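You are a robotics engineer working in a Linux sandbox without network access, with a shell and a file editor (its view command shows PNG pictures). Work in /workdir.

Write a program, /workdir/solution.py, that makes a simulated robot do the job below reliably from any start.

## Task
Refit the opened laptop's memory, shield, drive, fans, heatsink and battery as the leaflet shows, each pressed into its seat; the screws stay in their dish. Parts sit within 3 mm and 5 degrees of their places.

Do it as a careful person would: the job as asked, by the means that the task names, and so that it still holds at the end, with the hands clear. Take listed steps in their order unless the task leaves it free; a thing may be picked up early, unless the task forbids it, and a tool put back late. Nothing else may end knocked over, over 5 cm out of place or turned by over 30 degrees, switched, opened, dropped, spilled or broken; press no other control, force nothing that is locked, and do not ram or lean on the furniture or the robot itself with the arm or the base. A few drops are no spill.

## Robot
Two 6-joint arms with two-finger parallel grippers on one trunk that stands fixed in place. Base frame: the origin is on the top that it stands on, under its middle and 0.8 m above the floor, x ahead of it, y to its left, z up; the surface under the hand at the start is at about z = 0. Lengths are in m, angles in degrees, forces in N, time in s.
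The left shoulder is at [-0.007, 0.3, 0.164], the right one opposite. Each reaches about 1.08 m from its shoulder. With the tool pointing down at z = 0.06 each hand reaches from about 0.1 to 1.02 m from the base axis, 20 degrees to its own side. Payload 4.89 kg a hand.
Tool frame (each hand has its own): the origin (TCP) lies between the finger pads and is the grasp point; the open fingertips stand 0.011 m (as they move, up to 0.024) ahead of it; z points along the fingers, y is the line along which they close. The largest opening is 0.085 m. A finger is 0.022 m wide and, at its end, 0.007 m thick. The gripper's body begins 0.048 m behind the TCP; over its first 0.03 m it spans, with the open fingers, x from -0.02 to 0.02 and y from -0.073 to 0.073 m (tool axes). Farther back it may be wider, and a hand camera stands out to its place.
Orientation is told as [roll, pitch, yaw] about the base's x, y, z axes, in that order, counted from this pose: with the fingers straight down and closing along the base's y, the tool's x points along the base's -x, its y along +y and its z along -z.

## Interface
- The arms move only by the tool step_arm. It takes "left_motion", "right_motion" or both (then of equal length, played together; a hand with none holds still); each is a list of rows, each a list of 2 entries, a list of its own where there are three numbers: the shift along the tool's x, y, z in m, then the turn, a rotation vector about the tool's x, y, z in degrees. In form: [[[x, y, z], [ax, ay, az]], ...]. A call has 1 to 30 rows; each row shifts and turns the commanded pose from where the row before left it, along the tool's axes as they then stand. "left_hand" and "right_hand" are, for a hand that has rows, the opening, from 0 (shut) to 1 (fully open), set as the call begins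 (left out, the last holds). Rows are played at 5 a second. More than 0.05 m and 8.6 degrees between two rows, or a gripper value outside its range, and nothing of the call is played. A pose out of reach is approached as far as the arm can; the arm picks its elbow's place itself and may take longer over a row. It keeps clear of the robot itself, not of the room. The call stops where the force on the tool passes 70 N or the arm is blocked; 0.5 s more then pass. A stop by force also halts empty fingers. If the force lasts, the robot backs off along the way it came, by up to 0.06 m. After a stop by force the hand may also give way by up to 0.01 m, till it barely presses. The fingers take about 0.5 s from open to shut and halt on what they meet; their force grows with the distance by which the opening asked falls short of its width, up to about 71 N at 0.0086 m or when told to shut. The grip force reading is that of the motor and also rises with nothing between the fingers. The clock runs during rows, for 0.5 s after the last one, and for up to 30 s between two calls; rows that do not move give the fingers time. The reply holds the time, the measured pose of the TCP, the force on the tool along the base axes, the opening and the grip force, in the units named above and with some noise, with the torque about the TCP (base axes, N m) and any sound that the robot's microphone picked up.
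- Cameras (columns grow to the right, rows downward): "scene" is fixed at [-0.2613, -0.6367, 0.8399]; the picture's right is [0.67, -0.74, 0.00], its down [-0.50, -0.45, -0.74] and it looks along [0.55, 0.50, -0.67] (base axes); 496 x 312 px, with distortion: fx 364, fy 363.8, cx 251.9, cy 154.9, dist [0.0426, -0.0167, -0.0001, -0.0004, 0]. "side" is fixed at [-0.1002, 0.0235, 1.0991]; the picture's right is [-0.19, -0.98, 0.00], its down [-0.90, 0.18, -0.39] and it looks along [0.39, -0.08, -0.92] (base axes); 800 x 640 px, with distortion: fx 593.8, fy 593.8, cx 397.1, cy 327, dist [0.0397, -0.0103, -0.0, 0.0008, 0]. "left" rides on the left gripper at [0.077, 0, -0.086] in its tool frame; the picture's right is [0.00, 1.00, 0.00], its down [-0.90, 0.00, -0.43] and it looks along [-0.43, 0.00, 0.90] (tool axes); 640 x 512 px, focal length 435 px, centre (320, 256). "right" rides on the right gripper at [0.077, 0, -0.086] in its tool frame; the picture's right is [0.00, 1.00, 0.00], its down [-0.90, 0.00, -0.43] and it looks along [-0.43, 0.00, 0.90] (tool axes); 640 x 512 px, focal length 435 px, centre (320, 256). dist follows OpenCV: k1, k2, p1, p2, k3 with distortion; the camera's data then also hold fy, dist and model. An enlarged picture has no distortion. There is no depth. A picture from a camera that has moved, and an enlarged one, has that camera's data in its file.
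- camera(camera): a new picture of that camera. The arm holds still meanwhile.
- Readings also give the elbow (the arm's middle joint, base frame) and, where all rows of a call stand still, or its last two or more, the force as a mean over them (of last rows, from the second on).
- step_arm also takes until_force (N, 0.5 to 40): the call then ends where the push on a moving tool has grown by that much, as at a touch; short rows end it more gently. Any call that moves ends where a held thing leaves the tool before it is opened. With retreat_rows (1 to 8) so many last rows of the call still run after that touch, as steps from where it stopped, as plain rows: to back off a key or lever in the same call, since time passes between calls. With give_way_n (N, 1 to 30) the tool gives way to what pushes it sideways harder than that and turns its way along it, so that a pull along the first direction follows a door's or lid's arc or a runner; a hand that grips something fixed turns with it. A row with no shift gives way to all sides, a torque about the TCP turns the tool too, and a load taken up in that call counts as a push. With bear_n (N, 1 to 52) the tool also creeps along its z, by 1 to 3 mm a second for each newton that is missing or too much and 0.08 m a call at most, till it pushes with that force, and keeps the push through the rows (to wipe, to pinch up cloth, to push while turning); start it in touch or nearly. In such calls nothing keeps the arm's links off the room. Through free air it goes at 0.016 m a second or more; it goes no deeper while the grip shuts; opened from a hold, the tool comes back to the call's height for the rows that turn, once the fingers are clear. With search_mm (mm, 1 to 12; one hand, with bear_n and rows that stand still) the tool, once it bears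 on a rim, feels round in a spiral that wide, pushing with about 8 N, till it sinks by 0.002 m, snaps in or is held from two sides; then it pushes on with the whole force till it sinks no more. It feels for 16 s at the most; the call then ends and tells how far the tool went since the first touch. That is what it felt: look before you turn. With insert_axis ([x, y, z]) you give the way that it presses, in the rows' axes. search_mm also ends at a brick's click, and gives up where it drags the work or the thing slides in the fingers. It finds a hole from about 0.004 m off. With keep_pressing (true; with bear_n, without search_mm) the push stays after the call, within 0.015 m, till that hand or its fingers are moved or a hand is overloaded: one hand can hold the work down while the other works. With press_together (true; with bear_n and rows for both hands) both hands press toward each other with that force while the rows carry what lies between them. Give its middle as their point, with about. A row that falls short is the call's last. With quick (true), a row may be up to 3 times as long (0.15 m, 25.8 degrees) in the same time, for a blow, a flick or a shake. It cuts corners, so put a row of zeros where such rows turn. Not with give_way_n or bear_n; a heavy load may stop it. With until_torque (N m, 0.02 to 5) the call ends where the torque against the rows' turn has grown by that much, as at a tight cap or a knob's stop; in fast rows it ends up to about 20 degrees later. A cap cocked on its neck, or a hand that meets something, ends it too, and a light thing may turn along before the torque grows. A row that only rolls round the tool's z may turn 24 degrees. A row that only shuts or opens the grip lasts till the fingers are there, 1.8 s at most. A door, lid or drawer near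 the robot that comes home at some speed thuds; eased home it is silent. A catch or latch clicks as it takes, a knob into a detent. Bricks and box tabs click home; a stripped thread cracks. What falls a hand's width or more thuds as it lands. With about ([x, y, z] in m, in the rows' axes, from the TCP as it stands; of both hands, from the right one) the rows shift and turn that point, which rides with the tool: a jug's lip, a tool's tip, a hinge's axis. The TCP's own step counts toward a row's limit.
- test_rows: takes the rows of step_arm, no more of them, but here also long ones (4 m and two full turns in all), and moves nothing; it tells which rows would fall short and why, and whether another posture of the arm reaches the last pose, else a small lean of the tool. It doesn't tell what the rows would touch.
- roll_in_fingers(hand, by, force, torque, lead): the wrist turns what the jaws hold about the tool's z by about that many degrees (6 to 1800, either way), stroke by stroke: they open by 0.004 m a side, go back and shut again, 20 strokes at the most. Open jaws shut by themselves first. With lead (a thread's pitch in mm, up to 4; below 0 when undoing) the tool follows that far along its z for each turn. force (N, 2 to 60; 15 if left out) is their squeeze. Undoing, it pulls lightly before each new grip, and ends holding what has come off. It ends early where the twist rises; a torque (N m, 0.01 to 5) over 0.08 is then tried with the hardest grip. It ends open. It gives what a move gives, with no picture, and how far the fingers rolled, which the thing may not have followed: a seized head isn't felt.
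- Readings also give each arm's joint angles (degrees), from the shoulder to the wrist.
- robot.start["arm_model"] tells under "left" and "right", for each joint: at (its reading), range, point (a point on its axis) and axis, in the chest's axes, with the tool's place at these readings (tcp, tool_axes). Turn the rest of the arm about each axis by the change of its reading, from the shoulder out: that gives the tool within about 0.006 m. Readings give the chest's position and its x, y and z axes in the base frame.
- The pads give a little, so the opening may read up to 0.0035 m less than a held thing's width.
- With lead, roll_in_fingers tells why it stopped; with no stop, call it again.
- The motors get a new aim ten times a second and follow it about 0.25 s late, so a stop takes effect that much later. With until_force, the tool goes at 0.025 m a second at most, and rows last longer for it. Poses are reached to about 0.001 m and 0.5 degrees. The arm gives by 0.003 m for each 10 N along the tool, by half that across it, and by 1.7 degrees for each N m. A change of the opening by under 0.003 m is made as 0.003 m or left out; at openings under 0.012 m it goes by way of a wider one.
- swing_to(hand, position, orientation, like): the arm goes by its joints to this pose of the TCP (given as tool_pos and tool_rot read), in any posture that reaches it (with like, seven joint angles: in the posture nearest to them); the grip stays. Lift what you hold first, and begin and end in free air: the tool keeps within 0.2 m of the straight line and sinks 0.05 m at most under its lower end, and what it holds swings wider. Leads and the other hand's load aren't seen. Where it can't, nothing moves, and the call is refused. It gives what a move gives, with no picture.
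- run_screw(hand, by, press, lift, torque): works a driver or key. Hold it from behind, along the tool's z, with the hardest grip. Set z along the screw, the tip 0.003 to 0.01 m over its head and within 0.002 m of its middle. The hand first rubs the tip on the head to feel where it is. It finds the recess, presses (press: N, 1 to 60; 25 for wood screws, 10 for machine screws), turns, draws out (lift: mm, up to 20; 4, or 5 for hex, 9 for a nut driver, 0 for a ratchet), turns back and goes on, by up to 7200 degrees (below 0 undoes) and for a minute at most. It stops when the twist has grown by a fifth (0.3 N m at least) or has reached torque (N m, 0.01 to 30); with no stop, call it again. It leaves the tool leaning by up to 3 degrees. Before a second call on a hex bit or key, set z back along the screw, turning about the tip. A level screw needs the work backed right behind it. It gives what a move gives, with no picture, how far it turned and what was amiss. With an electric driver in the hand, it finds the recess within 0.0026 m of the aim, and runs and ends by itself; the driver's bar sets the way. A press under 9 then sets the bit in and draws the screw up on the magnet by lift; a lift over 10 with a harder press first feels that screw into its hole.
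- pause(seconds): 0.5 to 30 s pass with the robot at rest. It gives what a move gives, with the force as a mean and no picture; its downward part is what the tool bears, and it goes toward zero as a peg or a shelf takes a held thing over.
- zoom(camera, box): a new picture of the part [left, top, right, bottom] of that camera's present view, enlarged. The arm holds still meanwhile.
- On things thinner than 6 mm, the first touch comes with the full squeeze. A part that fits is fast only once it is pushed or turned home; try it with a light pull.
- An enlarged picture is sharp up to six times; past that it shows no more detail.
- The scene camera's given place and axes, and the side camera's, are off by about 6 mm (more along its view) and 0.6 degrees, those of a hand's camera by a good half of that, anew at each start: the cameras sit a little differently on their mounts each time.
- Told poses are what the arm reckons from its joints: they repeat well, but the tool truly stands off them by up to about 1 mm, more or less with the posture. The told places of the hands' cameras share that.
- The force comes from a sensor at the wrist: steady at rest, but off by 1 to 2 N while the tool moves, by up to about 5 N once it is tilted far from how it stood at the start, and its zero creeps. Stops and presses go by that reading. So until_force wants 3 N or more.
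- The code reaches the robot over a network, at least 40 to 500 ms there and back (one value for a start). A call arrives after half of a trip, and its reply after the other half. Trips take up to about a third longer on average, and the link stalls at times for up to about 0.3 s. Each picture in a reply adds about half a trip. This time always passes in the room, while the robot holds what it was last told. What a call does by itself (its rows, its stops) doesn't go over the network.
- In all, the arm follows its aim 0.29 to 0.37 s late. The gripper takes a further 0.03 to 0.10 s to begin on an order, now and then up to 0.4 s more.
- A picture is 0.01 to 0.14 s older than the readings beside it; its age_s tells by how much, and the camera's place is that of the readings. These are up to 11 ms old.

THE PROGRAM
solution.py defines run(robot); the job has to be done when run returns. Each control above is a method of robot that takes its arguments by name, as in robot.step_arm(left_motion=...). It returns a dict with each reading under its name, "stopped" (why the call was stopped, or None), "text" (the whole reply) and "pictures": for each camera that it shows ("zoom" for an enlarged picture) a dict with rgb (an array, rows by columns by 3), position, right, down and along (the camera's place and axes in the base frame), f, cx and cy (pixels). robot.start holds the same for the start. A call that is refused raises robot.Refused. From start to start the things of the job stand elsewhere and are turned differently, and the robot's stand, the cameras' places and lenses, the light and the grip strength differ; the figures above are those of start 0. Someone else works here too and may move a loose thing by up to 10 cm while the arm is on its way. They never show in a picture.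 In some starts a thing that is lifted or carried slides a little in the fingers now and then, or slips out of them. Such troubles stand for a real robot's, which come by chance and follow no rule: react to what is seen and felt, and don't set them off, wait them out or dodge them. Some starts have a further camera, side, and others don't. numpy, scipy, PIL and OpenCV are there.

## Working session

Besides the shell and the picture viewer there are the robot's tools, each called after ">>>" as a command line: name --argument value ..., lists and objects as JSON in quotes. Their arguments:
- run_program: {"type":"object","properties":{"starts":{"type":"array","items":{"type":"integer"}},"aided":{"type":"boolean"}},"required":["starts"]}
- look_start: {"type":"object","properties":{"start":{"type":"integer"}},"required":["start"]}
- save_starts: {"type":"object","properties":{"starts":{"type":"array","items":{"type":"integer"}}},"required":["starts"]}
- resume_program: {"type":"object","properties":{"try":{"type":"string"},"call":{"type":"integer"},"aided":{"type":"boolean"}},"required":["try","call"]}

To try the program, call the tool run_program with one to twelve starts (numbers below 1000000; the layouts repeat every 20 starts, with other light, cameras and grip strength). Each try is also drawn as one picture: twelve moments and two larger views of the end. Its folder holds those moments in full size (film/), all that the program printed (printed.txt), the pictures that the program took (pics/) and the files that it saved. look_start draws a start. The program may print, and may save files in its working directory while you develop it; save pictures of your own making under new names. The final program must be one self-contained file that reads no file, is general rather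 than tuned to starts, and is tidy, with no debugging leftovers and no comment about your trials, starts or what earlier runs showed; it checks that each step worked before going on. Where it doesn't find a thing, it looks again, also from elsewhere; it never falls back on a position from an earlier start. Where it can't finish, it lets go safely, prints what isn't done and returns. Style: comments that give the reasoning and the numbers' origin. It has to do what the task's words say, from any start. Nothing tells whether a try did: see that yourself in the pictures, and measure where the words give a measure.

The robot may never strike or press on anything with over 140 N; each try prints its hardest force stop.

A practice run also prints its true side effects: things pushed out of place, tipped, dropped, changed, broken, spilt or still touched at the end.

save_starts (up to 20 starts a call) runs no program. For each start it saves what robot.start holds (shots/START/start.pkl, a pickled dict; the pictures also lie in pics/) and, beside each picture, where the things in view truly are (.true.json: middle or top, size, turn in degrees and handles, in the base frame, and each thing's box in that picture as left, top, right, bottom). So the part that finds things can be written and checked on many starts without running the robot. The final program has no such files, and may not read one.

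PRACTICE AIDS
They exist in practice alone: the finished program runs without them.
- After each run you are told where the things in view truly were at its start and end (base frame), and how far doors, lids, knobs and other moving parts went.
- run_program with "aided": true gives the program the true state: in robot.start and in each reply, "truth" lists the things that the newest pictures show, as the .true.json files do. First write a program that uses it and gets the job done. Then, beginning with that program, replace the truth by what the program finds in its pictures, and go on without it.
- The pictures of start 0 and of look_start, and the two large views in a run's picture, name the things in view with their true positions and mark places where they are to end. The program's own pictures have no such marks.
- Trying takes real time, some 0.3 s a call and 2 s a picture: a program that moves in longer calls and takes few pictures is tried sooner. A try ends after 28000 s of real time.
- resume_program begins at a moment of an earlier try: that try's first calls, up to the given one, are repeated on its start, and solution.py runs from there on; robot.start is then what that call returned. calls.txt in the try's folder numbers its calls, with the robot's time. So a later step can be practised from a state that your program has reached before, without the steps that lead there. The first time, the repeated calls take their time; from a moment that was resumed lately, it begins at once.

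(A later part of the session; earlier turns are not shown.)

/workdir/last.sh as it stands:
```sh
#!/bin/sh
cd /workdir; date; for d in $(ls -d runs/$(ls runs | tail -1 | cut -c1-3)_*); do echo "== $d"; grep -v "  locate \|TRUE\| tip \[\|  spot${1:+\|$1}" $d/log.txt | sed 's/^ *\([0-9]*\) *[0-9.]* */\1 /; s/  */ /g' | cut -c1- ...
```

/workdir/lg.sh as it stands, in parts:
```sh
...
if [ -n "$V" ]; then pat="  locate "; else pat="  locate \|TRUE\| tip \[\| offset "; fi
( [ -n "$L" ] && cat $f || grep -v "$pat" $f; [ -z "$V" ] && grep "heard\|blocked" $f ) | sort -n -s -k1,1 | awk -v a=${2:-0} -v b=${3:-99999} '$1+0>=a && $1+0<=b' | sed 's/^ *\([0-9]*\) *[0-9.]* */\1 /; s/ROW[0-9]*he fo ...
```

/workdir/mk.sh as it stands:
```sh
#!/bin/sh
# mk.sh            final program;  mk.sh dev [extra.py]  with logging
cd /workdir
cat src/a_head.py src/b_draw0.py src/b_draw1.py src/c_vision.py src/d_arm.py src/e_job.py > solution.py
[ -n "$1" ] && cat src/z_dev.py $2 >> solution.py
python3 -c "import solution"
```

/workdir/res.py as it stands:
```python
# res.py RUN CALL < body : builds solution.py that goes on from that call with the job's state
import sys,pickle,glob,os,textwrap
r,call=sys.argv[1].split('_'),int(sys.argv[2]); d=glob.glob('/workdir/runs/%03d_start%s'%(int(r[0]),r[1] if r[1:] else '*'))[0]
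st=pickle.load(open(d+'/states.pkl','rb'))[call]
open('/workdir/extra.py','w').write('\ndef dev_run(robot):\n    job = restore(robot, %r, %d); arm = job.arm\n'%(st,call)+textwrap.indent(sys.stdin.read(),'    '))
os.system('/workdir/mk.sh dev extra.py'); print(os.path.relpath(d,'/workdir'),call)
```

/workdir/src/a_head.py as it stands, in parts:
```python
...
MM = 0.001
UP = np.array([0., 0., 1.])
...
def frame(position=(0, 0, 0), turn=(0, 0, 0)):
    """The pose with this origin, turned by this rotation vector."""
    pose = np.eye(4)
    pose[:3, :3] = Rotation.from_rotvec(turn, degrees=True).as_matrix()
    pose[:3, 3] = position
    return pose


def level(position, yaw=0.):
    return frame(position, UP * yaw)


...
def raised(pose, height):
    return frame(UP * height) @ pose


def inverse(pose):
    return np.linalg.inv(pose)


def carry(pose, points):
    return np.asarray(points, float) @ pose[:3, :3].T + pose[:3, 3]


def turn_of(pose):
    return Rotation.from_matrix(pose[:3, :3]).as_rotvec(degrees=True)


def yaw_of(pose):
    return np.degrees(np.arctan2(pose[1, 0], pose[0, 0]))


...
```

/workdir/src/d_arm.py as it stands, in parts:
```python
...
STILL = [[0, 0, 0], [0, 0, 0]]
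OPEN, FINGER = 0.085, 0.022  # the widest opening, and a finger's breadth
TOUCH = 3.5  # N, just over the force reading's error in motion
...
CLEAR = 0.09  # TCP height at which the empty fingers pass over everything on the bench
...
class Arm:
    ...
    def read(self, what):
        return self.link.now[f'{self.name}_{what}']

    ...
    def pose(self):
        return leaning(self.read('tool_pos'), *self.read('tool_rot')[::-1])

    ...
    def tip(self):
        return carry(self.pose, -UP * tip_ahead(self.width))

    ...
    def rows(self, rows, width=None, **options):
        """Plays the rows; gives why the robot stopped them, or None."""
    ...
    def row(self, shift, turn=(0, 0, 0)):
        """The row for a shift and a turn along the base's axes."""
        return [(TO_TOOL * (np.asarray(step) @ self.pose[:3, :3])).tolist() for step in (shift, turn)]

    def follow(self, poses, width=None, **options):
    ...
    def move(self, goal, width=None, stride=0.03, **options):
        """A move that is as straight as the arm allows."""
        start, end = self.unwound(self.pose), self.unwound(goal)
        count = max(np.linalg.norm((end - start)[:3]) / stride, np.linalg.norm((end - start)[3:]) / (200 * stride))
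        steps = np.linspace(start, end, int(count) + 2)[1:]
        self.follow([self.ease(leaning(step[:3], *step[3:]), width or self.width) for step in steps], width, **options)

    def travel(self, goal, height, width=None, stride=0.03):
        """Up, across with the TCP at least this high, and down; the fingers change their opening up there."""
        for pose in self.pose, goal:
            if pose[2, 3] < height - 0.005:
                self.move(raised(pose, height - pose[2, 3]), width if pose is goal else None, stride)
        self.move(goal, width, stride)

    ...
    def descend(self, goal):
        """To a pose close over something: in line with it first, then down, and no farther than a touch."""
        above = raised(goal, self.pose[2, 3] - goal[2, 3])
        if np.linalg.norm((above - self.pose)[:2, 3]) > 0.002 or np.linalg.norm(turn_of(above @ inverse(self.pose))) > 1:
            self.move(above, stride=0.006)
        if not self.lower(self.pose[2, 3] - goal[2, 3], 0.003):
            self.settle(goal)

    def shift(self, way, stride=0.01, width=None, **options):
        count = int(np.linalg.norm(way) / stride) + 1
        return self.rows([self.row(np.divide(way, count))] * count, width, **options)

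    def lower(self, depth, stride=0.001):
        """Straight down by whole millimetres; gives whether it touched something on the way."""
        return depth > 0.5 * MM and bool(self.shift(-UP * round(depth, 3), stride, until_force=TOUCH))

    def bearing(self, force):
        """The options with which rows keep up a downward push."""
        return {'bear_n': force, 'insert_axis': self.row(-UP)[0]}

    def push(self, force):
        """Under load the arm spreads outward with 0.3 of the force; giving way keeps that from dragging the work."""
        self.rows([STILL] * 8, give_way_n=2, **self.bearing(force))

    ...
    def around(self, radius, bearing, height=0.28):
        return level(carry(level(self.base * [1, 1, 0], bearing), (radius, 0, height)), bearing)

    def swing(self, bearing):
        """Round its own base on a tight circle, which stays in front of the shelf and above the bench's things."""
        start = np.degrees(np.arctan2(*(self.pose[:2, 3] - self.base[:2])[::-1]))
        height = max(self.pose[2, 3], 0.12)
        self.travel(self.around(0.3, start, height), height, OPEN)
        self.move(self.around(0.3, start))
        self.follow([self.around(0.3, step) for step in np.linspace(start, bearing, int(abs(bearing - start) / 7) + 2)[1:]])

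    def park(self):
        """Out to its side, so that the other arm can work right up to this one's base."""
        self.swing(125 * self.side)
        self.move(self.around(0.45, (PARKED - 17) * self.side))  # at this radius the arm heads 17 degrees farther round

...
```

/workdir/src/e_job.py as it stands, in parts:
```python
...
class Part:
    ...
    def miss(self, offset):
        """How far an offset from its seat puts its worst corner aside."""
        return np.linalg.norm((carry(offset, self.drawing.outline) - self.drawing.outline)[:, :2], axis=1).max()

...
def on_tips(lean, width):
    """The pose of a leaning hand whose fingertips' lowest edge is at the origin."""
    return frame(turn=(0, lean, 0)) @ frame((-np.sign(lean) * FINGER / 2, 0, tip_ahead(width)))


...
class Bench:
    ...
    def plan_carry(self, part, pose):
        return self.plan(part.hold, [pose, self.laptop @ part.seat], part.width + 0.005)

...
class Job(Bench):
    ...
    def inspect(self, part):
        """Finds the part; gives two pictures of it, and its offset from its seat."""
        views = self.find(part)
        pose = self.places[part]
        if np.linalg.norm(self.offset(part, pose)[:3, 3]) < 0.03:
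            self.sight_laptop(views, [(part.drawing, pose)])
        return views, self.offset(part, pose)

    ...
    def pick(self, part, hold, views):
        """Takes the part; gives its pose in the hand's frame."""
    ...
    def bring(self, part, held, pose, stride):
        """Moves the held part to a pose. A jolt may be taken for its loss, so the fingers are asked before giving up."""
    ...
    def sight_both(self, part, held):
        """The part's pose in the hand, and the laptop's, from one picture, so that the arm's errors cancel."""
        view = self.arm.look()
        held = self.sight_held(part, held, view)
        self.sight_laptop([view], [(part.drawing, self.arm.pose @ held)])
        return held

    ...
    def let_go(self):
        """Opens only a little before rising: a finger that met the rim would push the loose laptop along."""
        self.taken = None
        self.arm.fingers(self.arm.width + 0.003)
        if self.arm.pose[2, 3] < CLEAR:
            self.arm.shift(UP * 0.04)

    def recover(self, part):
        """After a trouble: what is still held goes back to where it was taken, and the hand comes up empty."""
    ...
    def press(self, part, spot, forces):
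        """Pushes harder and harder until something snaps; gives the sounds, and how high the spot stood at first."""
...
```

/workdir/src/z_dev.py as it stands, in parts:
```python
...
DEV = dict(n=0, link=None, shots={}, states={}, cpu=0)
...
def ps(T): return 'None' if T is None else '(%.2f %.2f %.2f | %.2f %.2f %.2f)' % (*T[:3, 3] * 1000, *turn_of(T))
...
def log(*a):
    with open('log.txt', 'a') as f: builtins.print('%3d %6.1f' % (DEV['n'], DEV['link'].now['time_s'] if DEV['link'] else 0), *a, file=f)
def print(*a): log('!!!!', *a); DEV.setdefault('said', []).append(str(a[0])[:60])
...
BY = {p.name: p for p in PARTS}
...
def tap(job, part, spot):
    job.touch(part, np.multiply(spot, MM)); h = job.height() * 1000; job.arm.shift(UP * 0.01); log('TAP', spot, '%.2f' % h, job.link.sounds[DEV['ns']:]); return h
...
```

View /workdir/v/a.png

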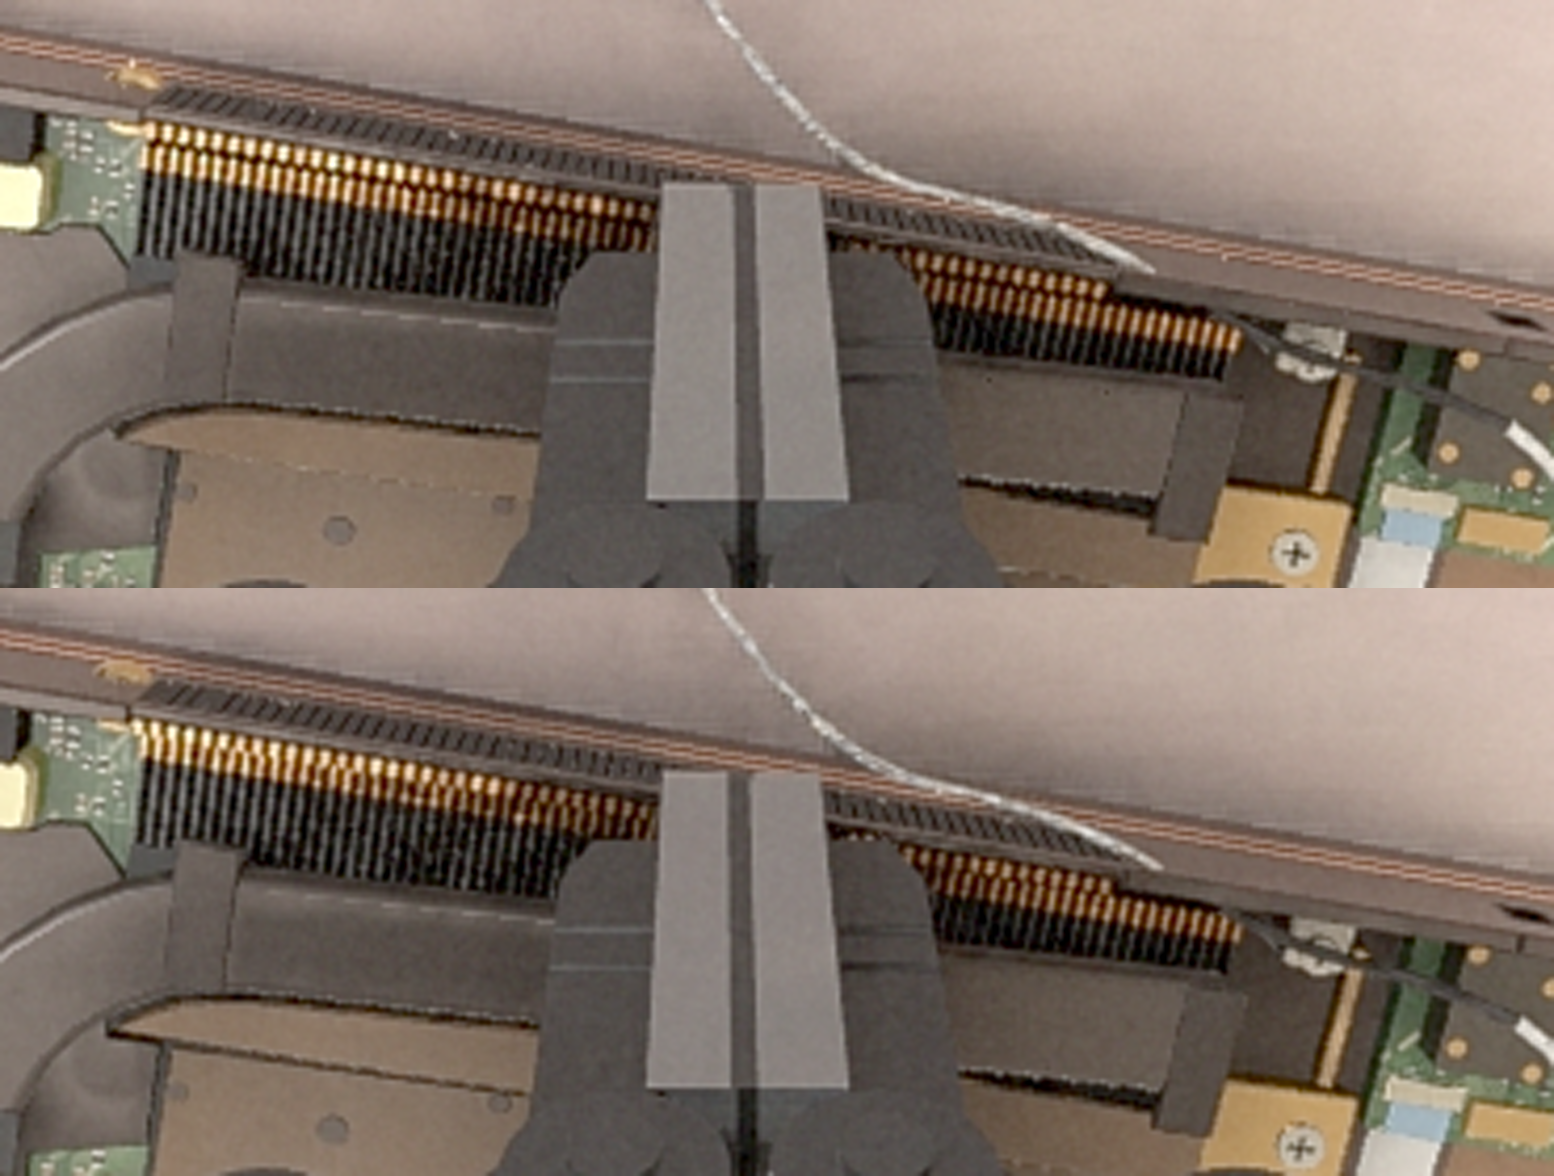

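```bash
cd /workdir && cat >> src/z_dev.py <<'EOF'
def landing3(job, H, y0, tilt, y1=0, deep=0.5, x0=0):
    arm = job.arm; views, off = job.inspect(H); _, hold = job.plan_carry(H, job.places[H]); held = job.pick(H, hold, views)
    def entry(t, y, z): return frame((x0 * MM, y * MM + 0.17, z * MM), (-t, 0, 0)) @ frame((0, -0.17, 0))
    E = entry(tilt, y0, 0)
    job.bring(H, held, raised(job.laptop @ H.seat @ E, 0.03), 0.02)
    held = job.sight_both(H, held)
    for height, slack, tries in (0.014, 0.002, 1), (0.008, 0.0009, 5):
        for attempt in range(tries):
            goal = raised(job.laptop @ H.seat @ E, height) @ inverse(held)
            if attempt > 1: arm.move(raised(goal, 0.004) @ level((0, 0, 0), 2 * (-1) ** attempt))
            arm.descend(goal); held = job.sight_both(H, held)
            offset = inverse(E) @ job.offset(H, arm.pose @ held)
            if H.miss(offset) < slack + 0.0001 * attempt: break
    def note(w):
        o = job.offset(H, arm.pose @ held); log('LAND', w, ps(o), 'fin', carry(o, (0, 0.17, 0)) * 1000 - [0, 170, 0], arm.read('contact_force'), ''.join(x[0] for x in job.link.sounds[DEV['ns']:])); DEV['ns'] = len(job.link.sounds)
    note('aligned %s' % ((y0, tilt, y1, deep, x0),))
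    S = job.laptop @ H.seat
    arm.lower(offset[2, 3] - deep * MM); arm.rows([STILL] * 2); note('down')
    arm.move(S @ entry(tilt, y1, deep) @ inverse(held), stride=0.001); arm.rows([STILL] * 2); note('shifted')
    arm.follow([S @ entry(t, y1, deep) @ inverse(held) for t in np.linspace(tilt, 0.5, 7)[1:]]); arm.rows([STILL] * 2); note('level')
    held = job.sight_both(H, held); note('seen')
    job.places[H] = arm.pose @ held; job.let_go()
    job.inspect(H)
    tap(job, H, (18, 165, 0.3))
EOF
python3 res.py 64_6 485 <<'EOF'
H = BY['heatsink']
for a in [(-2, 3), (-2, 3), (-3, 3), (-1.2, 3), (-2, 5)]:
    try: landing3(job, H, *a)
    except Trouble as t: print(t); job.recover(H)
EOF
```

```text
runs/064_start6 485
```

>>> resume_program --try "runs/064_start6" --call 485

```text
start 6: the program ran to its end; ended at 1421 s after 237 calls; force stops 1, the hardest at 70 N; side effects: none; picture: runs/069_start6/film.png
truly, at the start (base frame, m): memory module middle [0.235, 0.12, 0.016], turned -90.0 degrees; memory shield middle [0.17, 0.12, 0.013], turned -90.0 degrees; teal ssd middle [0.203, 0.025, 0.016], turned 0.0 degrees; brown cooling fan middle [0.191, 0.317, 0.018], turned -90.0 degrees; black cooling fan middle [0.195, 0.227, 0.018], turned -90.0 degrees; heatsink middle [0.342, 0.181, 0.016], turned -90.0 degrees; laptop battery middle [0.548, -0.434, 0.003], turned 95.0 degrees; red antenna lead middle [0.362, -0.503, 0.045], turned to 150.0 degrees (shut 0.0, open 150.0); keyboard ribbon cable middle [0.338, -0.314, 0.009], turned to -0.0 degrees (shut 0.0, open 50.0); sensor ribbon cable middle [0.327, -0.35, 0.01], turned to -0.0 degrees (shut 0.0, open 50.0); usb board ribbon cable middle [0.331, -0.38, 0.009], turned to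 -0.0 degrees (shut 0.0, open 50.0); backlight ribbon cable middle [0.326, -0.339, 0.01], turned to -0.0 degrees (shut 0.0, open 50.0); keyboard connector latch middle [0.314, -0.314, 0.012], turned to -0.0 degrees (shut 0.0, open 90.0); touchpad ribbon cable middle [0.338, -0.276, 0.009], turned to -0.0 degrees (shut 0.0, open 50.0); bit magnetiser middle [0.435, -0.021, 0.01], turned -90.0 degrees; laptop lid middle [0.299, -0.3, 0.003], turned to -0.0 degrees (shut 0.0, open 135.0)
truly, at the end (base frame, m): memory shield middle [0.224, -0.269, 0.012], turned -90.0 degrees; teal ssd middle [0.189, -0.303, 0.012], turned -90.0 degrees; brown cooling fan middle [0.271, -0.182, 0.011], turned -90.0 degrees; black cooling fan middle [0.274, -0.408, 0.011], turned -90.0 degrees; heatsink middle [0.262, -0.301, 0.015], turned -90.0 degrees; laptop battery middle [0.548, -0.434, 0.003], turned 95.0 degrees; white antenna lead middle [0.271, -0.104, 0.005], turned to 0.0 degrees (shut 0.0, open 150.0); left fan wheel middle [0.283, -0.18, 0.011], turned to -0.2 degrees (shut 0.0, open 360.0); audio board connector latch middle [0.314, -0.218, 0.012], turned to -0.0 degrees (shut 0.0, open 90.0); audio board ribbon cable middle [0.325, -0.217, 0.01], turned to -0.0 degrees (shut 0.0, open 50.0); red screwdriver middle [0.33, -0.062, 0.007], turned 98.0 degrees; touchpad connector latch middle [0.314, -0.276, 0.012], turned to -0.0 degrees (shut 0.0, open 90.0); touchpad ribbon cable middle [0.338, -0.276, 0.009], turned to 0.0 degrees (shut 0.0, open 50.0); opened laptop middle [0.298, -0.3, 0.012], turned -90.0 degrees; laptop lid middle [0.299, -0.3, 0.003], turned to -0.0 degrees (shut 0.0, open 135.0); keyboard connector latch middle [0.315, -0.314, 0.012], turned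 to -0.0 degrees (shut 0.0, open 90.0)
truly, parts that move: red antenna lead turns from 0 (shut) to 150 (open) degrees: 150 at the start, 150 to 150 on the way, 150 at the end; keyboard ribbon cable turns from 0 (shut) to 50 (open) degrees: -0 at the start, -0 to -0 on the way, -0 at the end; sensor ribbon cable turns from 0 (shut) to 50 (open) degrees: -0 at the start, -0 to -0 on the way, -0 at the end; usb board ribbon cable turns from 0 (shut) to 50 (open) degrees: -0 at the start, -0 to -0 on the way, -0 at the end; backlight ribbon cable turns from 0 (shut) to 50 (open) degrees: -0 at the start, -0 to -0 on the way, -0 at the end; keyboard connector latch turns from 0 (shut) to 90 (open) degrees: -0 at the start, -0 to -0 on the way, -0 at the end; touchpad ribbon cable turns from 0 (shut) to 50 (open) degrees: -0 at the start, -0 to -0 on the way, 0 at the end; laptop lid turns from 0 (shut) to 135 (open) degrees: -0 at the start, -0 to -0 on the way, -0 at the end
real 590 s; 0 troubles; ssssspspspspspspspsp 5 seated
```

```bash
cd /workdir && W=200 ./last.sh " offset\|>> "
```

```text
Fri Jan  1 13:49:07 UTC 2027
== runs/069_start6
489 INSPECT heatsink left (0.10 -0.46 2.36 | 0.68 0.27 -0.22)
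508 LAND aligned (-2, 3, 0, 0.5, 0) (-0.04 -1.25 16.84 | -2.92 0.21 -0.08) fin [ 0.17 -1.47 8.19] [-0.2, 0.9, -0.1] 
510 LAND down (-0.01 -0.72 11.06 | -2.42 0.11 -0.07) fin [ 0.2 -0.87 3.89] [-0.9, -0.1, 0.6] 
512 LAND shifted (0.40 -0.17 9.18 | -3.22 0.11 -0.07) fin [ 0.61 -0.44 -0.37] [-0.7, -0.7, 0.6] 
514 LAND level (0.05 -0.36 4.64 | -1.12 -0.08 -0.07) fin [ 0.26 -0.39 1.33] [-0.7, -2.0, 6.7] 
515 LAND seen (0.05 -0.53 4.60 | -0.93 0.14 -0.13) fin [ 0.44 -0.55 1.84] [-0.7, -2.0, 6.7] 
522 INSPECT heatsink left (0.20 -0.71 4.99 | -0.24 -0.77 -0.21)
527 TAP (18, 165, 0.3) 17.91 []
532 INSPECT heatsink left (0.39 -0.83 5.06 | -0.19 -0.62 -0.29)
553 LAND aligned (-2, 3, 0, 0.5, 0) (-0.40 -1.25 17.23 | -2.63 -0.11 0.08) fin [-0.63 -1.43 9.41] [0.3, 0.5, -0.6] ps
555 LAND down (-0.12 -0.82 9.50 | -2.43 -0.20 -0.02) fin [-0.05 -0.97 2.28] [-0.4, 0.0, 0.7] 
557 LAND shifted (-0.01 -0.18 9.12 | -3.03 -0.22 0.38) fin [-1.13 -0.42 0.12] [0.0, 0.7, 0.3] 
559 LAND level (-0.21 -0.24 1.75 | -1.14 0.31 -0.23) fin [ 0.45 -0.28 -1.63] [0.7, -0.5, 3.6] 
560 LAND seen (-0.47 -0.11 1.47 | -0.58 0.11 -0.08) fin [-0.24 -0.12 -0.24] [0.7, -0.5, 3.6] 
567 INSPECT heatsink left (-0.17 -0.26 2.21 | 0.56 0.51 -0.05)
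576 TAP (18, 165, 0.3) 16.71 []
581 INSPECT heatsink left (-0.20 -0.26 2.02 | 0.53 0.43 -0.07)
598 LAND aligned (-3, 3, 0, 0.5, 0) (-0.11 -2.70 17.30 | -2.58 0.01 -0.04) fin [ 0.02 -2.87 9.66] [0.6, 0.8, 1.2] ps
600 LAND down (-0.46 -2.20 8.80 | -2.58 0.00 0.06) fin [-0.63 -2.38 1.16] [1.1, 0.3, 1.4] 
602 LAND shifted (-0.63 -0.37 8.52 | -3.38 -0.00 0.06) fin [-0.8 -0.67 -1.49] [0.6, 0.7, 0.4] 
604 LAND level (0.04 -0.34 5.35 | -0.27 -0.38 0.16) fin [-0.44 -0.35 4.54] [-1.0, 0.6, 4.2] 
605 LAND seen (0.30 -0.25 5.74 | -0.31 -0.22 0.14) fin [-0.12 -0.26 4.81] [-1.0, 0.6, 4.2] 
612 INSPECT heatsink left (0.54 -0.78 4.99 | -0.30 -0.38 0.03)
619 TAP (18, 165, 0.3) 17.81 []
624 INSPECT heatsink left (0.61 -1.01 5.11 | -0.16 -0.69 0.01)
642 LAND aligned (-1.2, 3, 0, 0.5, 0) (-0.07 -0.44 17.10 | -2.75 0.04 -0.01) fin [-0.03 -0.64 8.95] [0.2, 0.6, -0.1] ps
644 LAND down (-0.33 -0.34 10.37 | -2.55 -0.06 -0.01) fin [-0.3 -0.51 2.81] [-0.3, -0.5, 1.1] 
646 LAND shifted (-0.09 -0.26 8.27 | -3.35 0.23 -0.12) fin [ 0.24 -0.55 -1.67] [-0.7, -2.9, 1.1] 
648 LAND level (0.12 -0.48 4.16 | -1.15 0.05 -0.01) fin [ 0.15 -0.51 0.75] [-0.9, -2.2, 6.2] 
649 LAND seen (-0.01 -0.49 4.44 | -0.92 0.20 0.13) fin [-0.39 -0.51 1.71] [-0.9, -2.2, 6.2] 
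656 INSPECT heatsink left (0.27 -0.86 4.97 | -0.21 -0.21 0.08)
663 TAP (18, 165, 0.3) 17.59 []
668 INSPECT heatsink left (0.28 -0.97 5.11 | -0.23 -0.61 0.08)
703 LAND aligned (-2, 5, 0, 0.5, 0) (-0.65 -0.62 22.57 | -4.84 -0.03 0.19) fin [-1.2 -1.23 8.21] [0.3, 0.1, 1.6] ps
705 LAND down (-0.70 -0.68 15.42 | -4.94 -0.03 0.29) fin [-1.55 -1.31 0.77] [0.3, -0.1, 1.0] 
707 LAND shifted (-0.16 -0.30 14.48 | -5.24 -0.01 -0.21) fin [ 0.47 -1.02 -1.06] [0.1, -0.4, 1.3] 
709 LAND level (0.27 0.22 5.17 | -0.74 -0.30 0.09) fin [0.01 0.21 2.97] [0.3, 0.3, 5.1] 
710 LAND seen (0.17 0.19 4.70 | -0.60 -0.47 0.15) fin [-0.26 0.18 2.92] [0.3, 0.3, 5.1] 
717 INSPECT heatsink left (0.21 -0.94 4.82 | -0.02 0.42 0.12)
722 TAP (18, 165, 0.3) 17.11 []
```

```bash
cd /workdir && grep "stopped" runs/069_start6/log.txt | sed 's/  */ /g' | cut -c1-210 | head -24
```

```text
526 1071.5 left {'until_force': 3.5} tip [ 279.04 -134.86 17.93] [0.1, -0.1, 0.2] F [0.4, -0.1, 1.3] w 0.0 49.6 ['stopped in row 10 (lef the force on the tool changed b']
561 1129.8 left {'left_hand': 0.219} tip [ 217.17 -385.57 13.46] [0.8, 1.1, 90.6] F [0.3, 1.2, 0.9] w 0.0168 3.1 ['stopped in row 1 (leftthe force on the tool passed its']
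575 1157.6 left {'until_force': 3.5} tip [ 277.94 -135.3 16.73] [0.0, -0.1, 0.3] F [0.1, 0.5, 2.0] w 0.0 52.7 ['stopped in row 10 (lef the force on the tool changed b']
587 1181.1 left {'until_force': 3.5} tip [ 218.24 -386.74 14.37] [-0.1, 0.1, 91.0] F [0.3, 0.2, 1.1] w 0.0248 0.1 ['stopped in row 12 (lef the force on the tool changed b']
618 1236.7 left {'until_force': 3.5} tip [ 278.34 -135.86 17.83] [0.1, -0.1, 0.4] F [0.4, 0.0, 1.5] w 0.0 50.4 ['stopped in row 9 (leftthe force on the tool changed by']
662 1317.5 left {'until_force': 3.5} tip [ 278.18 -135.58 17.63] [-0.2, -0.2, 0.4] F [-0.4, 0.7, 1.9] w 0.0 50.4 ['stopped in row 9 (leftthe force on the tool changed by']
721 1419.0 left {'until_force': 3.5} tip [ 277.46 -135.06 17.13] [0.1, 0.1, 0.8] F [0.2, 0.1, 1.6] w 0.0 49.1 ['heard: pop', 'stopped in row 11 (lef the force on the tool changed b']
```

```bash
cd /workdir && grep -H -B2 "passed its" runs/0[3-6]*/log.txt | grep -v locate | sed 's/runs\///; s/\/log.txt//; s/  */ /g' | cut -c1-200 | tail -24; sed -n 555,563p runs/069_start6/calls.txt
```

```text
039_start12-215 404.4 offset heatsink (-0.16 -0.27 2.85 | -0.35 0.10 0.11) held (88.62 -45.78 -20.61 | -1.72 0.40 -90.51)
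039_start12-216 407.1 left {'until_force': 3.5} tip [267.73 -40.52 12.34] [1.1, -0.9, 90.5] F [0.3, 0.7, 1.2] w 0.016 41.1 ['stopped in row 3 (leftthe force on the tool changed by']
039_start12:217 408.1 left {'left_hand': 0.235} tip [267.23 -40.44 12.44] [1.1, -1.1, 90.5] F [-2.7, 1.7, 4.3] w 0.0195 3.9 ['stopped in row 1 (leftthe force on the tool passed its']
--
053_start12-397 728.0 left {'until_force': 3.5} tip [330.64 212.84 16.93] [0.1, -0.1, 0.1] F [-0.9, -1.1, 1.0] w 0.0 51.6 ['stopped in row 11 (lef the force on the tool changed b']
053_start12-398 730.4 left {'give_way_n': 2, 'bear_n': 10} tip [330.83 212.74 16.33] [0.1, -0.3, 0.1] F [-0.8, 0.0, 9.1] w 0.0 51.6 
053_start12:399 731.6 left {'give_way_n': 2, 'bear_n': 25} tip [330.7 212.78 15.23] [0.2, 0.0, 0.1] F [-1.7, -0.1, 4.1] w 0.0 51.5 ['stopped in row 3 (leftthe force on the tool passed its']
--
064_start0-388 712.5 left {'give_way_n': 2, 'bear_n': 50} tip [ 224.45 -269.77 15.63] [-0.4, 0.6, 1.1] F [-1.4, 0.6, 50.1] w 0.0 60.8 
064_start0-389 715.1 left {'give_way_n': 2, 'bear_n': 25} tip [ 224.41 -269.75 15.83] [-0.1, 0.7, 1.2] F [1.8, 1.5, 25.7] w 0.0 60.8 
064_start0:390 716.5 left {'give_way_n': 2, 'bear_n': 10} tip [ 224.04 -268.87 16.53] [0.1, 1.1, 1.2] F [-0.7, 0.4, 0.4] w 0.0 56.2 ['stopped in row 3 (leftthe force on the tool passed its']
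--
069_start6-560 1127.5 offset heatsink (-0.47 -0.11 1.47 | -0.58 0.11 -0.08) held (85.95 -43.89 -20.24 | -0.01 -0.82 -90.26)
069_start6-560 1127.5 LAND seen (-0.47 -0.11 1.47 | -0.58 0.11 -0.08) fin [-0.24 -0.12 -0.24] [0.7, -0.5, 3.6] 
069_start6:561 1129.8 left {'left_hand': 0.219} tip [ 217.17 -385.57 13.46] [0.8, 1.1, 90.6] F [0.3, 1.2, 0.9] w 0.0168 3.1 ['stopped in row 1 (leftthe force on the tool passed its']
555 1120.5 s step_arm
556 1122.4 s step_arm
557 1123.8 s step_arm
558 1126.2 s step_arm
559 1127.5 s step_arm
560 1127.8 s camera
561 1129.8 s step_arm
562 1131.8 s step_arm
563 1133.1 s step_arm
```

```bash
cd /workdir && for s in 0 2; do cat runs/064_start$s/printed.txt; grep "heard\|SEATED" runs/064_start$s/log.txt | sed 's/  */ /g; s/^ //; s/\([0-9]*\) [0-9.]* \(left\|right\) {\(.*\)} tip \[ *\([-0-9]*\)[.0-9]* *\([-0-9]*\)[.0-9]* *\([-0-9.]*\) *\].*heard: \([a-z, ]*\).*/\1 \3 @\4,\5,\6 \7/; s/.give_way_n.: 2, .bear_n.: /N/; s/.until_force.: 3.5/t/; s/ [0-9.]* ==== SEATED \([a-z ]*\).*/ =\1/' | tr '\n' ';'; echo; done
```

```text
real 2473 s; 24 troubles; ssspspspspspssps 5 seated
79 N50 @227,-270,12.83 snap;88 =memory ;635 t @254,-180,14.03 snap;643 =brown fan ;696 t @253,-414,14.03 snap;704 =black fan ;770 N20 @277,-136,15.73 pop;790  @268,-461,50.89 snap;799 N25 @261,-297,15.65 pop;827 t @254,-180,14.13 snap;910 N20 @279,-136,14.33 pop;939 N25 @263,-295,15.07 snap;1021 t @254,-180,14.03 pop, snap;1046 t @253,-414,13.93 pop;1047 N10 @253,-414,14.13 snap;1076 N25 @273,-295,14.53 snap;1078 N2 @272,-294,14.83 pop;1100 =heatsink ;1212 N25 @372,-301,15.53 snap;1220 =battery ;
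real 1580 s; 18 troubles; sssspspsspspspss 6 seated
75 N50 @228,331,12.74 snap;84 =memory ;362 N25 @224,330,13.73 snap;370 =shield ;447 t @255,419,14.13 snap;455 =brown fan ;508 t @254,185,13.63 snap;516 =black fan ;572 N20 @267,465,16.23 pop;573 N10 @267,465,16.33 snap;574 N2 @265,464,17.33 pop;597 N50 @263,305,15.19 snap;631 t @255,419,13.93 snap;634  @255,419,43.63 pop;640 t @254,419,13.73 snap;643  @254,419,43.33 pop;650 t @254,419,13.93 snap;687 N10 @266,464,17.16 pop;732 t @254,420,14.33 snap;767 =heatsink ;844 N10 @370,299,14.83 snap;851 =battery ;
```

```bash
cd /workdir && cat >> src/z_dev.py <<'EOF'
def landing4(job, H, y0, tilt, y1=-0.2, deep=-1.5):
    arm = job.arm; views, off = job.inspect(H); _, hold = job.plan_carry(H, job.places[H]); held = job.pick(H, hold, views)
    def entry(t, y, z): return frame((0, y * MM + 0.17, z * MM), (-t, 0, 0)) @ frame((0, -0.17, 0))
    E = entry(tilt, y0, 0)
    job.bring(H, held, raised(job.laptop @ H.seat @ E, 0.03), 0.02)
    held = job.sight_both(H, held)
    for height, slack, tries in (0.014, 0.002, 1), (0.008, 0.0009, 5):
        for attempt in range(tries):
            goal = raised(job.laptop @ H.seat @ E, height) @ inverse(held)
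            if attempt > 1: arm.move(raised(goal, 0.004) @ level((0, 0, 0), 2 * (-1) ** attempt))
            arm.descend(goal); held = job.sight_both(H, held)
            offset = inverse(E) @ job.offset(H, arm.pose @ held)
            if H.miss(offset) < slack + 0.0001 * attempt: break
    def note(w):
        o = job.offset(H, arm.pose @ held); f = lambda y: '%.1f,%.1f,%.1f' % tuple(carry(o, (0, y * MM, 0)) * 1000 - [0, y, 0])
        log('LAND', w, 'L', f(170), 'R', f(-170), 'ry %.1f' % turn_of(o)[1], arm.read('contact_force'), arm.read('torque')[0], ''.join(x[0] for x in job.link.sounds[DEV['ns']:])); DEV['ns'] = len(job.link.sounds)
    note('aligned %s' % ((y0, tilt, y1, deep),))
    S = job.laptop @ H.seat
    arm.lower(offset[2, 3] - 0.5 * MM); arm.rows([STILL] * 2); note('down')
    arm.move(S @ entry(tilt, y1, deep) @ inverse(held), stride=0.001); arm.rows([STILL] * 2); note('shifted')
    poses = [S @ entry(t, y1, deep) @ inverse(held) for t in np.linspace(tilt, 1, 7)[1:]]
    with contextlib.suppress(Trouble): arm.follow(poses, until_force=TOUCH)
    arm.rows([STILL] * 2); note('level')
    for w in 0, 1, -1, -1, 1:
        if job.offset(H, arm.pose @ held)[2, 3] < 0.003 and w: break
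        arm.rows([arm.row(S[:3, 1] * w * MM)] + [STILL] * 3, **arm.bearing(3)); note('wiggle %d' % w)
    held = job.sight_both(H, held); note('seen')
    arm.shift(UP * MM)
    job.places[H] = arm.pose @ held; job.let_go()
    job.inspect(H)
    tap(job, H, (18, 165, 0.3))
EOF
python3 res.py 64_6 485 <<'EOF'
H = BY['heatsink']
for a in [(-2.5, 2.5), (-2.5, 2.5), (-2.5, 2.5, -0.6), (-2.5, 2.5, 0.3), (-2.5, 2.5)]:
    try: landing4(job, H, *a)
    except Trouble as t: print(t); job.recover(H)
job.press(H, H.middle, (10, 25, 50))
EOF
```

```text
runs/064_start6 485
```

>>> resume_program --try "runs/064_start6" --call 485

```text
start 6: the program ran to its end; ended at 1514 s after 294 calls; force stops 0; side effects: none; picture: runs/070_start6/film.png
truly, at the start (base frame, m): memory module middle [0.235, 0.12, 0.016], turned -90.0 degrees; memory shield middle [0.17, 0.12, 0.013], turned -90.0 degrees; teal ssd middle [0.203, 0.025, 0.016], turned 0.0 degrees; brown cooling fan middle [0.191, 0.317, 0.018], turned -90.0 degrees; black cooling fan middle [0.195, 0.227, 0.018], turned -90.0 degrees; heatsink middle [0.342, 0.181, 0.016], turned -90.0 degrees; laptop battery middle [0.548, -0.434, 0.003], turned 95.0 degrees; red antenna lead middle [0.362, -0.503, 0.045], turned to 150.0 degrees (shut 0.0, open 150.0); keyboard ribbon cable middle [0.338, -0.314, 0.009], turned to -0.0 degrees (shut 0.0, open 50.0); sensor ribbon cable middle [0.327, -0.35, 0.01], turned to -0.0 degrees (shut 0.0, open 50.0); usb board ribbon cable middle [0.331, -0.38, 0.009], turned to -0.0 degrees (shut 0.0, open 50.0); backlight ribbon cable middle [0.326, -0.339, 0.01], turned to -0.0 degrees (shut 0.0, open 50.0); keyboard connector latch middle [0.314, -0.314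, 0.012], turned to -0.0 degrees (shut 0.0, open 90.0); touchpad ribbon cable middle [0.338, -0.276, 0.009], turned to -0.0 degrees (shut 0.0, open 50.0); bit magnetiser middle [0.435, -0.021, 0.01], turned -90.0 degrees; laptop lid middle [0.299, -0.3, 0.003], turned to -0.0 degrees (shut 0.0, open 135.0)
truly, at the end (base frame, m): memory shield middle [0.224, -0.268, 0.012], turned -90.0 degrees; teal ssd middle [0.189, -0.303, 0.012], turned -90.0 degrees; brown cooling fan middle [0.271, -0.182, 0.011], turned -90.0 degrees; black cooling fan middle [0.274, -0.407, 0.011], turned -90.0 degrees; heatsink middle [0.262, -0.3, 0.013], turned -90.0 degrees; laptop battery middle [0.548, -0.434, 0.003], turned 95.0 degrees; opened laptop middle [0.298, -0.3, 0.012], turned -90.0 degrees; laptop lid middle [0.299, -0.3, 0.003], turned to -0.0 degrees (shut 0.0, open 135.0); touchpad connector latch middle [0.314, -0.276, 0.012], turned to -0.0 degrees (shut 0.0, open 90.0); keyboard connector latch middle [0.315, -0.313, 0.012], turned to -0.0 degrees (shut 0.0, open 90.0); backlight connector latch middle [0.315, -0.339, 0.012], turned to -0.0 degrees (shut 0.0, open 90.0); touchpad ribbon cable middle [0.338, -0.276, 0.009], turned to 0.0 degrees (shut 0.0, open 50.0); sensor connector latch middle [0.315, -0.35, 0.012], turned to -0.0 degrees (shut 0.0, open 90.0); keyboard ribbon cable middle [0.338, -0.314, 0.009], turned to -0.0 degrees (shut 0.0, open 50.0); backlight ribbon cable middle [0.326, -0.339, 0.01], turned to -0.0 degrees (shut 0.0, open 50.0); sensor ribbon cable middle [0.327, -0.35, 0.01], turned to -0.0 degrees (shut 0.0, open 50.0)
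truly, parts that move: red antenna lead turns from 0 (shut) to 150 (open) degrees: 150 at the start, 150 to 150 on the way, 150 at the end; keyboard ribbon cable turns from 0 (shut) to 50 (open) degrees: -0 at the start, -0 to -0 on the way, -0 at the end; sensor ribbon cable turns from 0 (shut) to 50 (open) degrees: -0 at the start, -0 to -0 on the way, -0 at the end; usb board ribbon cable turns from 0 (shut) to 50 (open) degrees: -0 at the start, -0 to -0 on the way, 0 at the end; backlight ribbon cable turns from 0 (shut) to 50 (open) degrees: -0 at the start, -0 to -0 on the way, -0 at the end; keyboard connector latch turns from 0 (shut) to 90 (open) degrees: -0 at the start, -0 to -0 on the way, -0 at the end; touchpad ribbon cable turns from 0 (shut) to 50 (open) degrees: -0 at the start, -0 to -0 on the way, 0 at the end; laptop lid turns from 0 (shut) to 135 (open) degrees: -0 at the start, -0 to -0 on the way, -0 at the end
real 694 s; 0 troubles; ssssspspspspspsps 5 seated
```

```bash
cd /workdir && W=200 ./last.sh " offset\|>> " | uniq -f1
```

```text
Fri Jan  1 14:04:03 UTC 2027
== runs/070_start6
489 INSPECT heatsink left (0.10 -0.46 2.36 | 0.68 0.27 -0.22)
510 LAND aligned (-2.5, 2.5, -0.2, -1.5) L -0.1,-2.5,7.7 R -0.1,-2.2,21.9 ry 0.2 [-0.3, 0.2, 1.1] 0.08 ps
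512 LAND down L -0.3,-1.8,0.6 R -0.3,-1.5,14.7 ry 0.3 [0.1, 1.0, 1.3] 0.08 
514 LAND shifted L 0.6,-0.7,-3.4 R 0.6,-0.3,13.7 ry -0.1 [0.2, 1.2, -0.3] -0.18 
516 LAND level L -0.2,-0.7,1.0 R -0.2,-0.7,8.1 ry 0.0 [-0.1, 1.6, 1.4] -0.4 
517 LAND wiggle 0 L -0.2,-0.7,1.1 R -0.2,-0.7,8.1 ry -0.1 [-0.5, 2.7, 3.6] -0.38 
518 LAND wiggle 1 L -0.5,-0.1,1.0 R -0.5,-0.1,8.0 ry -0.1 [-0.4, -1.7, 3.3] -0.33 
519 LAND wiggle -1 L -0.5,-0.1,1.5 R -0.5,-0.0,7.9 ry 0.0 [-0.5, 1.6, 2.2] -0.33 
520 LAND wiggle -1 L -0.3,-0.7,1.7 R -0.3,-0.7,7.6 ry 0.0 [-0.5, 4.9, 2.2] -0.28 
521 LAND wiggle 1 L -0.3,-0.8,0.6 R -0.3,-0.8,7.6 ry -0.1 [-0.5, 0.2, 3.2] -0.37 p
522 LAND seen L -0.1,-0.8,1.7 R -0.1,-0.7,6.0 ry -0.4 [-0.5, 0.2, 3.2] -0.37 
530 INSPECT heatsink left (-0.34 -0.86 4.57 | -0.38 -0.60 -0.01)
536 TAP (18, 165, 0.3) 17.09 []
541 INSPECT heatsink left (-0.17 -0.82 4.56 | -0.43 -0.63 0.00)
563 LAND aligned (-2.5, 2.5, -0.2, -1.5) L 0.1,-2.5,8.4 R 0.5,-2.2,22.3 ry -0.0 [-0.4, 0.5, 1.0] -0.03 s
565 LAND down L 0.5,-2.6,0.6 R 0.3,-2.2,15.7 ry -0.0 [0.1, 1.0, 0.2] -0.01 
567 LAND shifted L -0.4,-0.3,-2.2 R 0.0,0.1,14.1 ry -0.0 [-0.1, -0.2, -0.4] -0.04 
569 LAND level L -0.7,-0.3,2.4 R -0.3,-0.2,8.6 ry -0.0 [0.0, 0.6, 0.0] -0.18 
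570 LAND wiggle 0 L -0.3,-0.3,1.1 R 0.1,-0.2,7.9 ry -0.1 [-0.5, 1.4, 3.3] -0.19 
571 LAND wiggle 1 L -0.3,0.6,1.7 R -0.5,0.6,7.9 ry -0.1 [-0.7, -2.4, 1.2] -0.06 
572 LAND wiggle -1 L -0.7,0.6,1.7 R -0.3,0.7,7.9 ry -0.1 [-0.1, 0.0, 1.1] -0.1 
573 LAND wiggle -1 L -0.6,0.3,1.6 R 0.4,0.4,7.8 ry -0.0 [-0.2, 3.7, 1.8] -0.07 
574 LAND wiggle 1 L -0.6,0.3,1.6 R 0.4,0.4,7.8 ry -0.0 [-0.5, 0.6, 0.8] -0.05 
575 LAND seen L -1.6,0.4,2.4 R 0.7,0.4,6.3 ry -0.4 [-0.5, 0.6, 0.8] -0.05 
583 INSPECT heatsink left (-0.14 0.06 4.91 | -0.26 -0.91 0.21)
588 TAP (18, 165, 0.3) 19.81 []
593 INSPECT heatsink left (-0.04 0.15 4.90 | -0.42 -0.50 0.18)
618 LAND aligned (-2.5, 2.5, -0.6, -1.5) L 1.0,-2.0,8.3 R -0.8,-1.7,22.2 ry -0.1 [-0.2, 0.3, 0.3] -0.11 ps
620 LAND down L 1.4,-1.7,2.7 R -0.9,-1.5,14.9 ry -0.0 [0.7, 0.7, 0.9] 0.09 
622 LAND shifted L 0.9,-1.2,-1.1 R 0.3,-0.8,14.0 ry -0.1 [0.2, -0.3, 1.4] 0.15 
624 LAND level L -0.4,-0.8,0.0 R -0.4,-0.7,9.2 ry -0.3 [0.6, 0.1, 0.5] -0.16 
625 LAND wiggle 0 L -0.4,-0.8,-0.2 R -0.4,-0.7,9.0 ry -0.3 [0.2, 0.8, 1.5] -0.18 
626 LAND wiggle 1 L -0.6,0.8,-0.5 R -0.5,0.9,8.7 ry -0.3 [0.3, 0.7, 1.2] -0.2 
627 LAND wiggle -1 L -0.2,-0.5,-0.2 R -0.2,-0.4,8.4 ry -0.5 [0.2, 1.5, 3.4] -0.14 
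628 LAND wiggle -1 L -0.2,-0.7,0.2 R -0.1,-0.6,8.2 ry -0.4 [0.0, 3.9, 2.6] -0.16 
629 LAND wiggle 1 L -0.2,-0.7,0.2 R -0.1,-0.6,8.2 ry -0.4 [0.6, 0.5, 0.6] -0.13 
630 LAND seen L -1.2,-0.5,1.5 R 0.1,-0.5,6.5 ry -0.8 [0.6, 0.5, 0.6] -0.13 
638 INSPECT heatsink left (0.56 -0.51 5.53 | -0.36 -0.68 0.13)
645 TAP (18, 165, 0.3) 20.59 []
650 INSPECT heatsink left (1.14 -0.43 5.44 | -0.39 -0.67 0.28)
691 LAND aligned (-2.5, 2.5, 0.3, -1.5) L -0.6,-2.3,9.4 R 0.6,-2.0,22.9 ry 0.1 [0.3, 0.8, -0.3] -0.22 
693 LAND down L -1.3,-2.2,1.6 R 0.6,-2.0,14.6 ry -0.0 [0.0, 0.1, 1.2] 0.11 
695 LAND shifted L -1.5,-0.3,-2.6 R -0.3,0.1,13.9 ry -0.0 [-0.9, -2.8, 1.2] -0.05 
697 LAND level L -0.9,-0.2,-1.5 R 0.4,-0.1,6.7 ry 0.2 [-0.5, 0.1, 1.7] -0.06 
698 LAND wiggle 0 L -0.9,-0.2,-1.5 R 0.4,-0.1,6.7 ry 0.2 [-0.3, 0.3, 1.6] -0.14 
699 LAND seen L -0.4,-0.6,-0.8 R 0.5,-0.5,6.3 ry -0.1 [-0.3, 0.3, 1.6] -0.14 
707 INSPECT heatsink left (0.07 -0.83 4.95 | -0.15 -0.27 -0.01)
712 TAP (18, 165, 0.3) 17.61 []
717 INSPECT heatsink left (-0.28 -0.67 2.43 | 0.66 0.34 -0.13)
739 LAND aligned (-2.5, 2.5, -0.2, -1.5) L 0.2,-2.9,9.3 R -0.0,-2.6,22.1 ry -0.4 [0.4, 0.7, -0.1] -0.17 
741 LAND down L -0.0,-3.0,4.0 R 0.4,-2.9,13.8 ry -0.5 [0.6, 0.9, 0.7] 0.1 
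743 LAND shifted L -0.0,-0.6,-3.0 R -0.3,-0.2,14.0 ry 0.4 [0.0, -2.1, 0.9] -0.06 
745 LAND level L -0.1,0.2,-1.1 R -0.4,0.3,8.8 ry 0.2 [-0.2, -1.1, -0.2] -0.12 
746 LAND wiggle 0 L -0.2,0.2,-1.4 R 0.2,0.3,8.4 ry -0.0 [-0.9, -2.0, 3.3] -0.09 
747 LAND wiggle 1 L -0.1,0.2,-1.4 R 0.3,0.3,8.4 ry -0.0 [-0.8, -1.9, 3.3] -0.1 
748 LAND wiggle -1 L 0.2,-0.1,-1.4 R 0.6,0.0,8.4 ry -0.0 [0.1, 0.7, 3.2] -0.26 
749 LAND wiggle -1 L 0.7,-0.2,-1.5 R 0.4,-0.1,8.3 ry -0.0 [0.6, -0.5, 3.1] -0.1 
750 LAND wiggle 1 L 0.3,-0.1,-1.6 R -0.0,0.0,8.2 ry 0.1 [-1.6, -3.5, 3.3] -0.12 
751 LAND seen L 0.2,-0.3,-0.3 R -0.1,-0.2,6.6 ry -0.1 [-1.6, -3.5, 3.3] -0.12 
759 INSPECT heatsink left (0.11 -0.47 2.48 | 0.71 0.41 -0.29)
764 TAP (18, 165, 0.3) 18.43 []
779 PRESSED heatsink 5 proud 3.45 left 1.2 t:18.01 10:17.51 25:16.69 50:16.38 25:16.48 10:17.34 2:17.50 
```

```bash
cd /workdir && python3 res.py 64_6 485 <<'EOF'
H = BY['heatsink']; L, R = job.arms
P = job.places[H]
def at(spot): return level(carry(P, np.multiply(spot, MM)), yaw_of(P))
def set_on(a, pose):
    a.travel(raised(pose, 0.02), CLEAR, 0); a.descend(raised(pose, 0.005)); a.lower(0.014)
L.travel(raised(at((18, 165, 0.3)) @ on_tips(0, 0), 0.06), CLEAR, 0)
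R.move(R.around(0.3, -125)); R.swing(-20)
set_on(R, at((18, -161, 0.3)) @ on_tips(10, 0)); R.push(4)
def note(w):
    job.link.call('pause', seconds=0.5)
    log('TWO', w, 'L', L.tip * 1000, L.read('contact_force'), 'R %.2f' % ((R.tip[2] - FINGER / 2 * abs(R.pose[2, 0])) * 1000), R.read('contact_force'), job.link.sounds[DEV['ns']:]); DEV['ns'] = len(job.link.sounds)
note('right on')
for spot in (18, 165, 0.3), (45, 166, 0.3), (-20, 163, 0.3), (-44, 125, -0.6):
    set_on(L, at(spot) @ on_tips(0, 0)); note(spot)
    for f in 10, 20, 35, 52, 25, 10, 2:
        L.push(f); note(f)
    z = L.tip[2]; L.shift(UP * 0.02, 0.005)
    if z < 0.0166: break
R.shift(UP * 0.04, 0.005); R.park()
job.inspect(H); tap(job, H, (18, 165, 0.3))
EOF
```

```text
runs/064_start6 485
```

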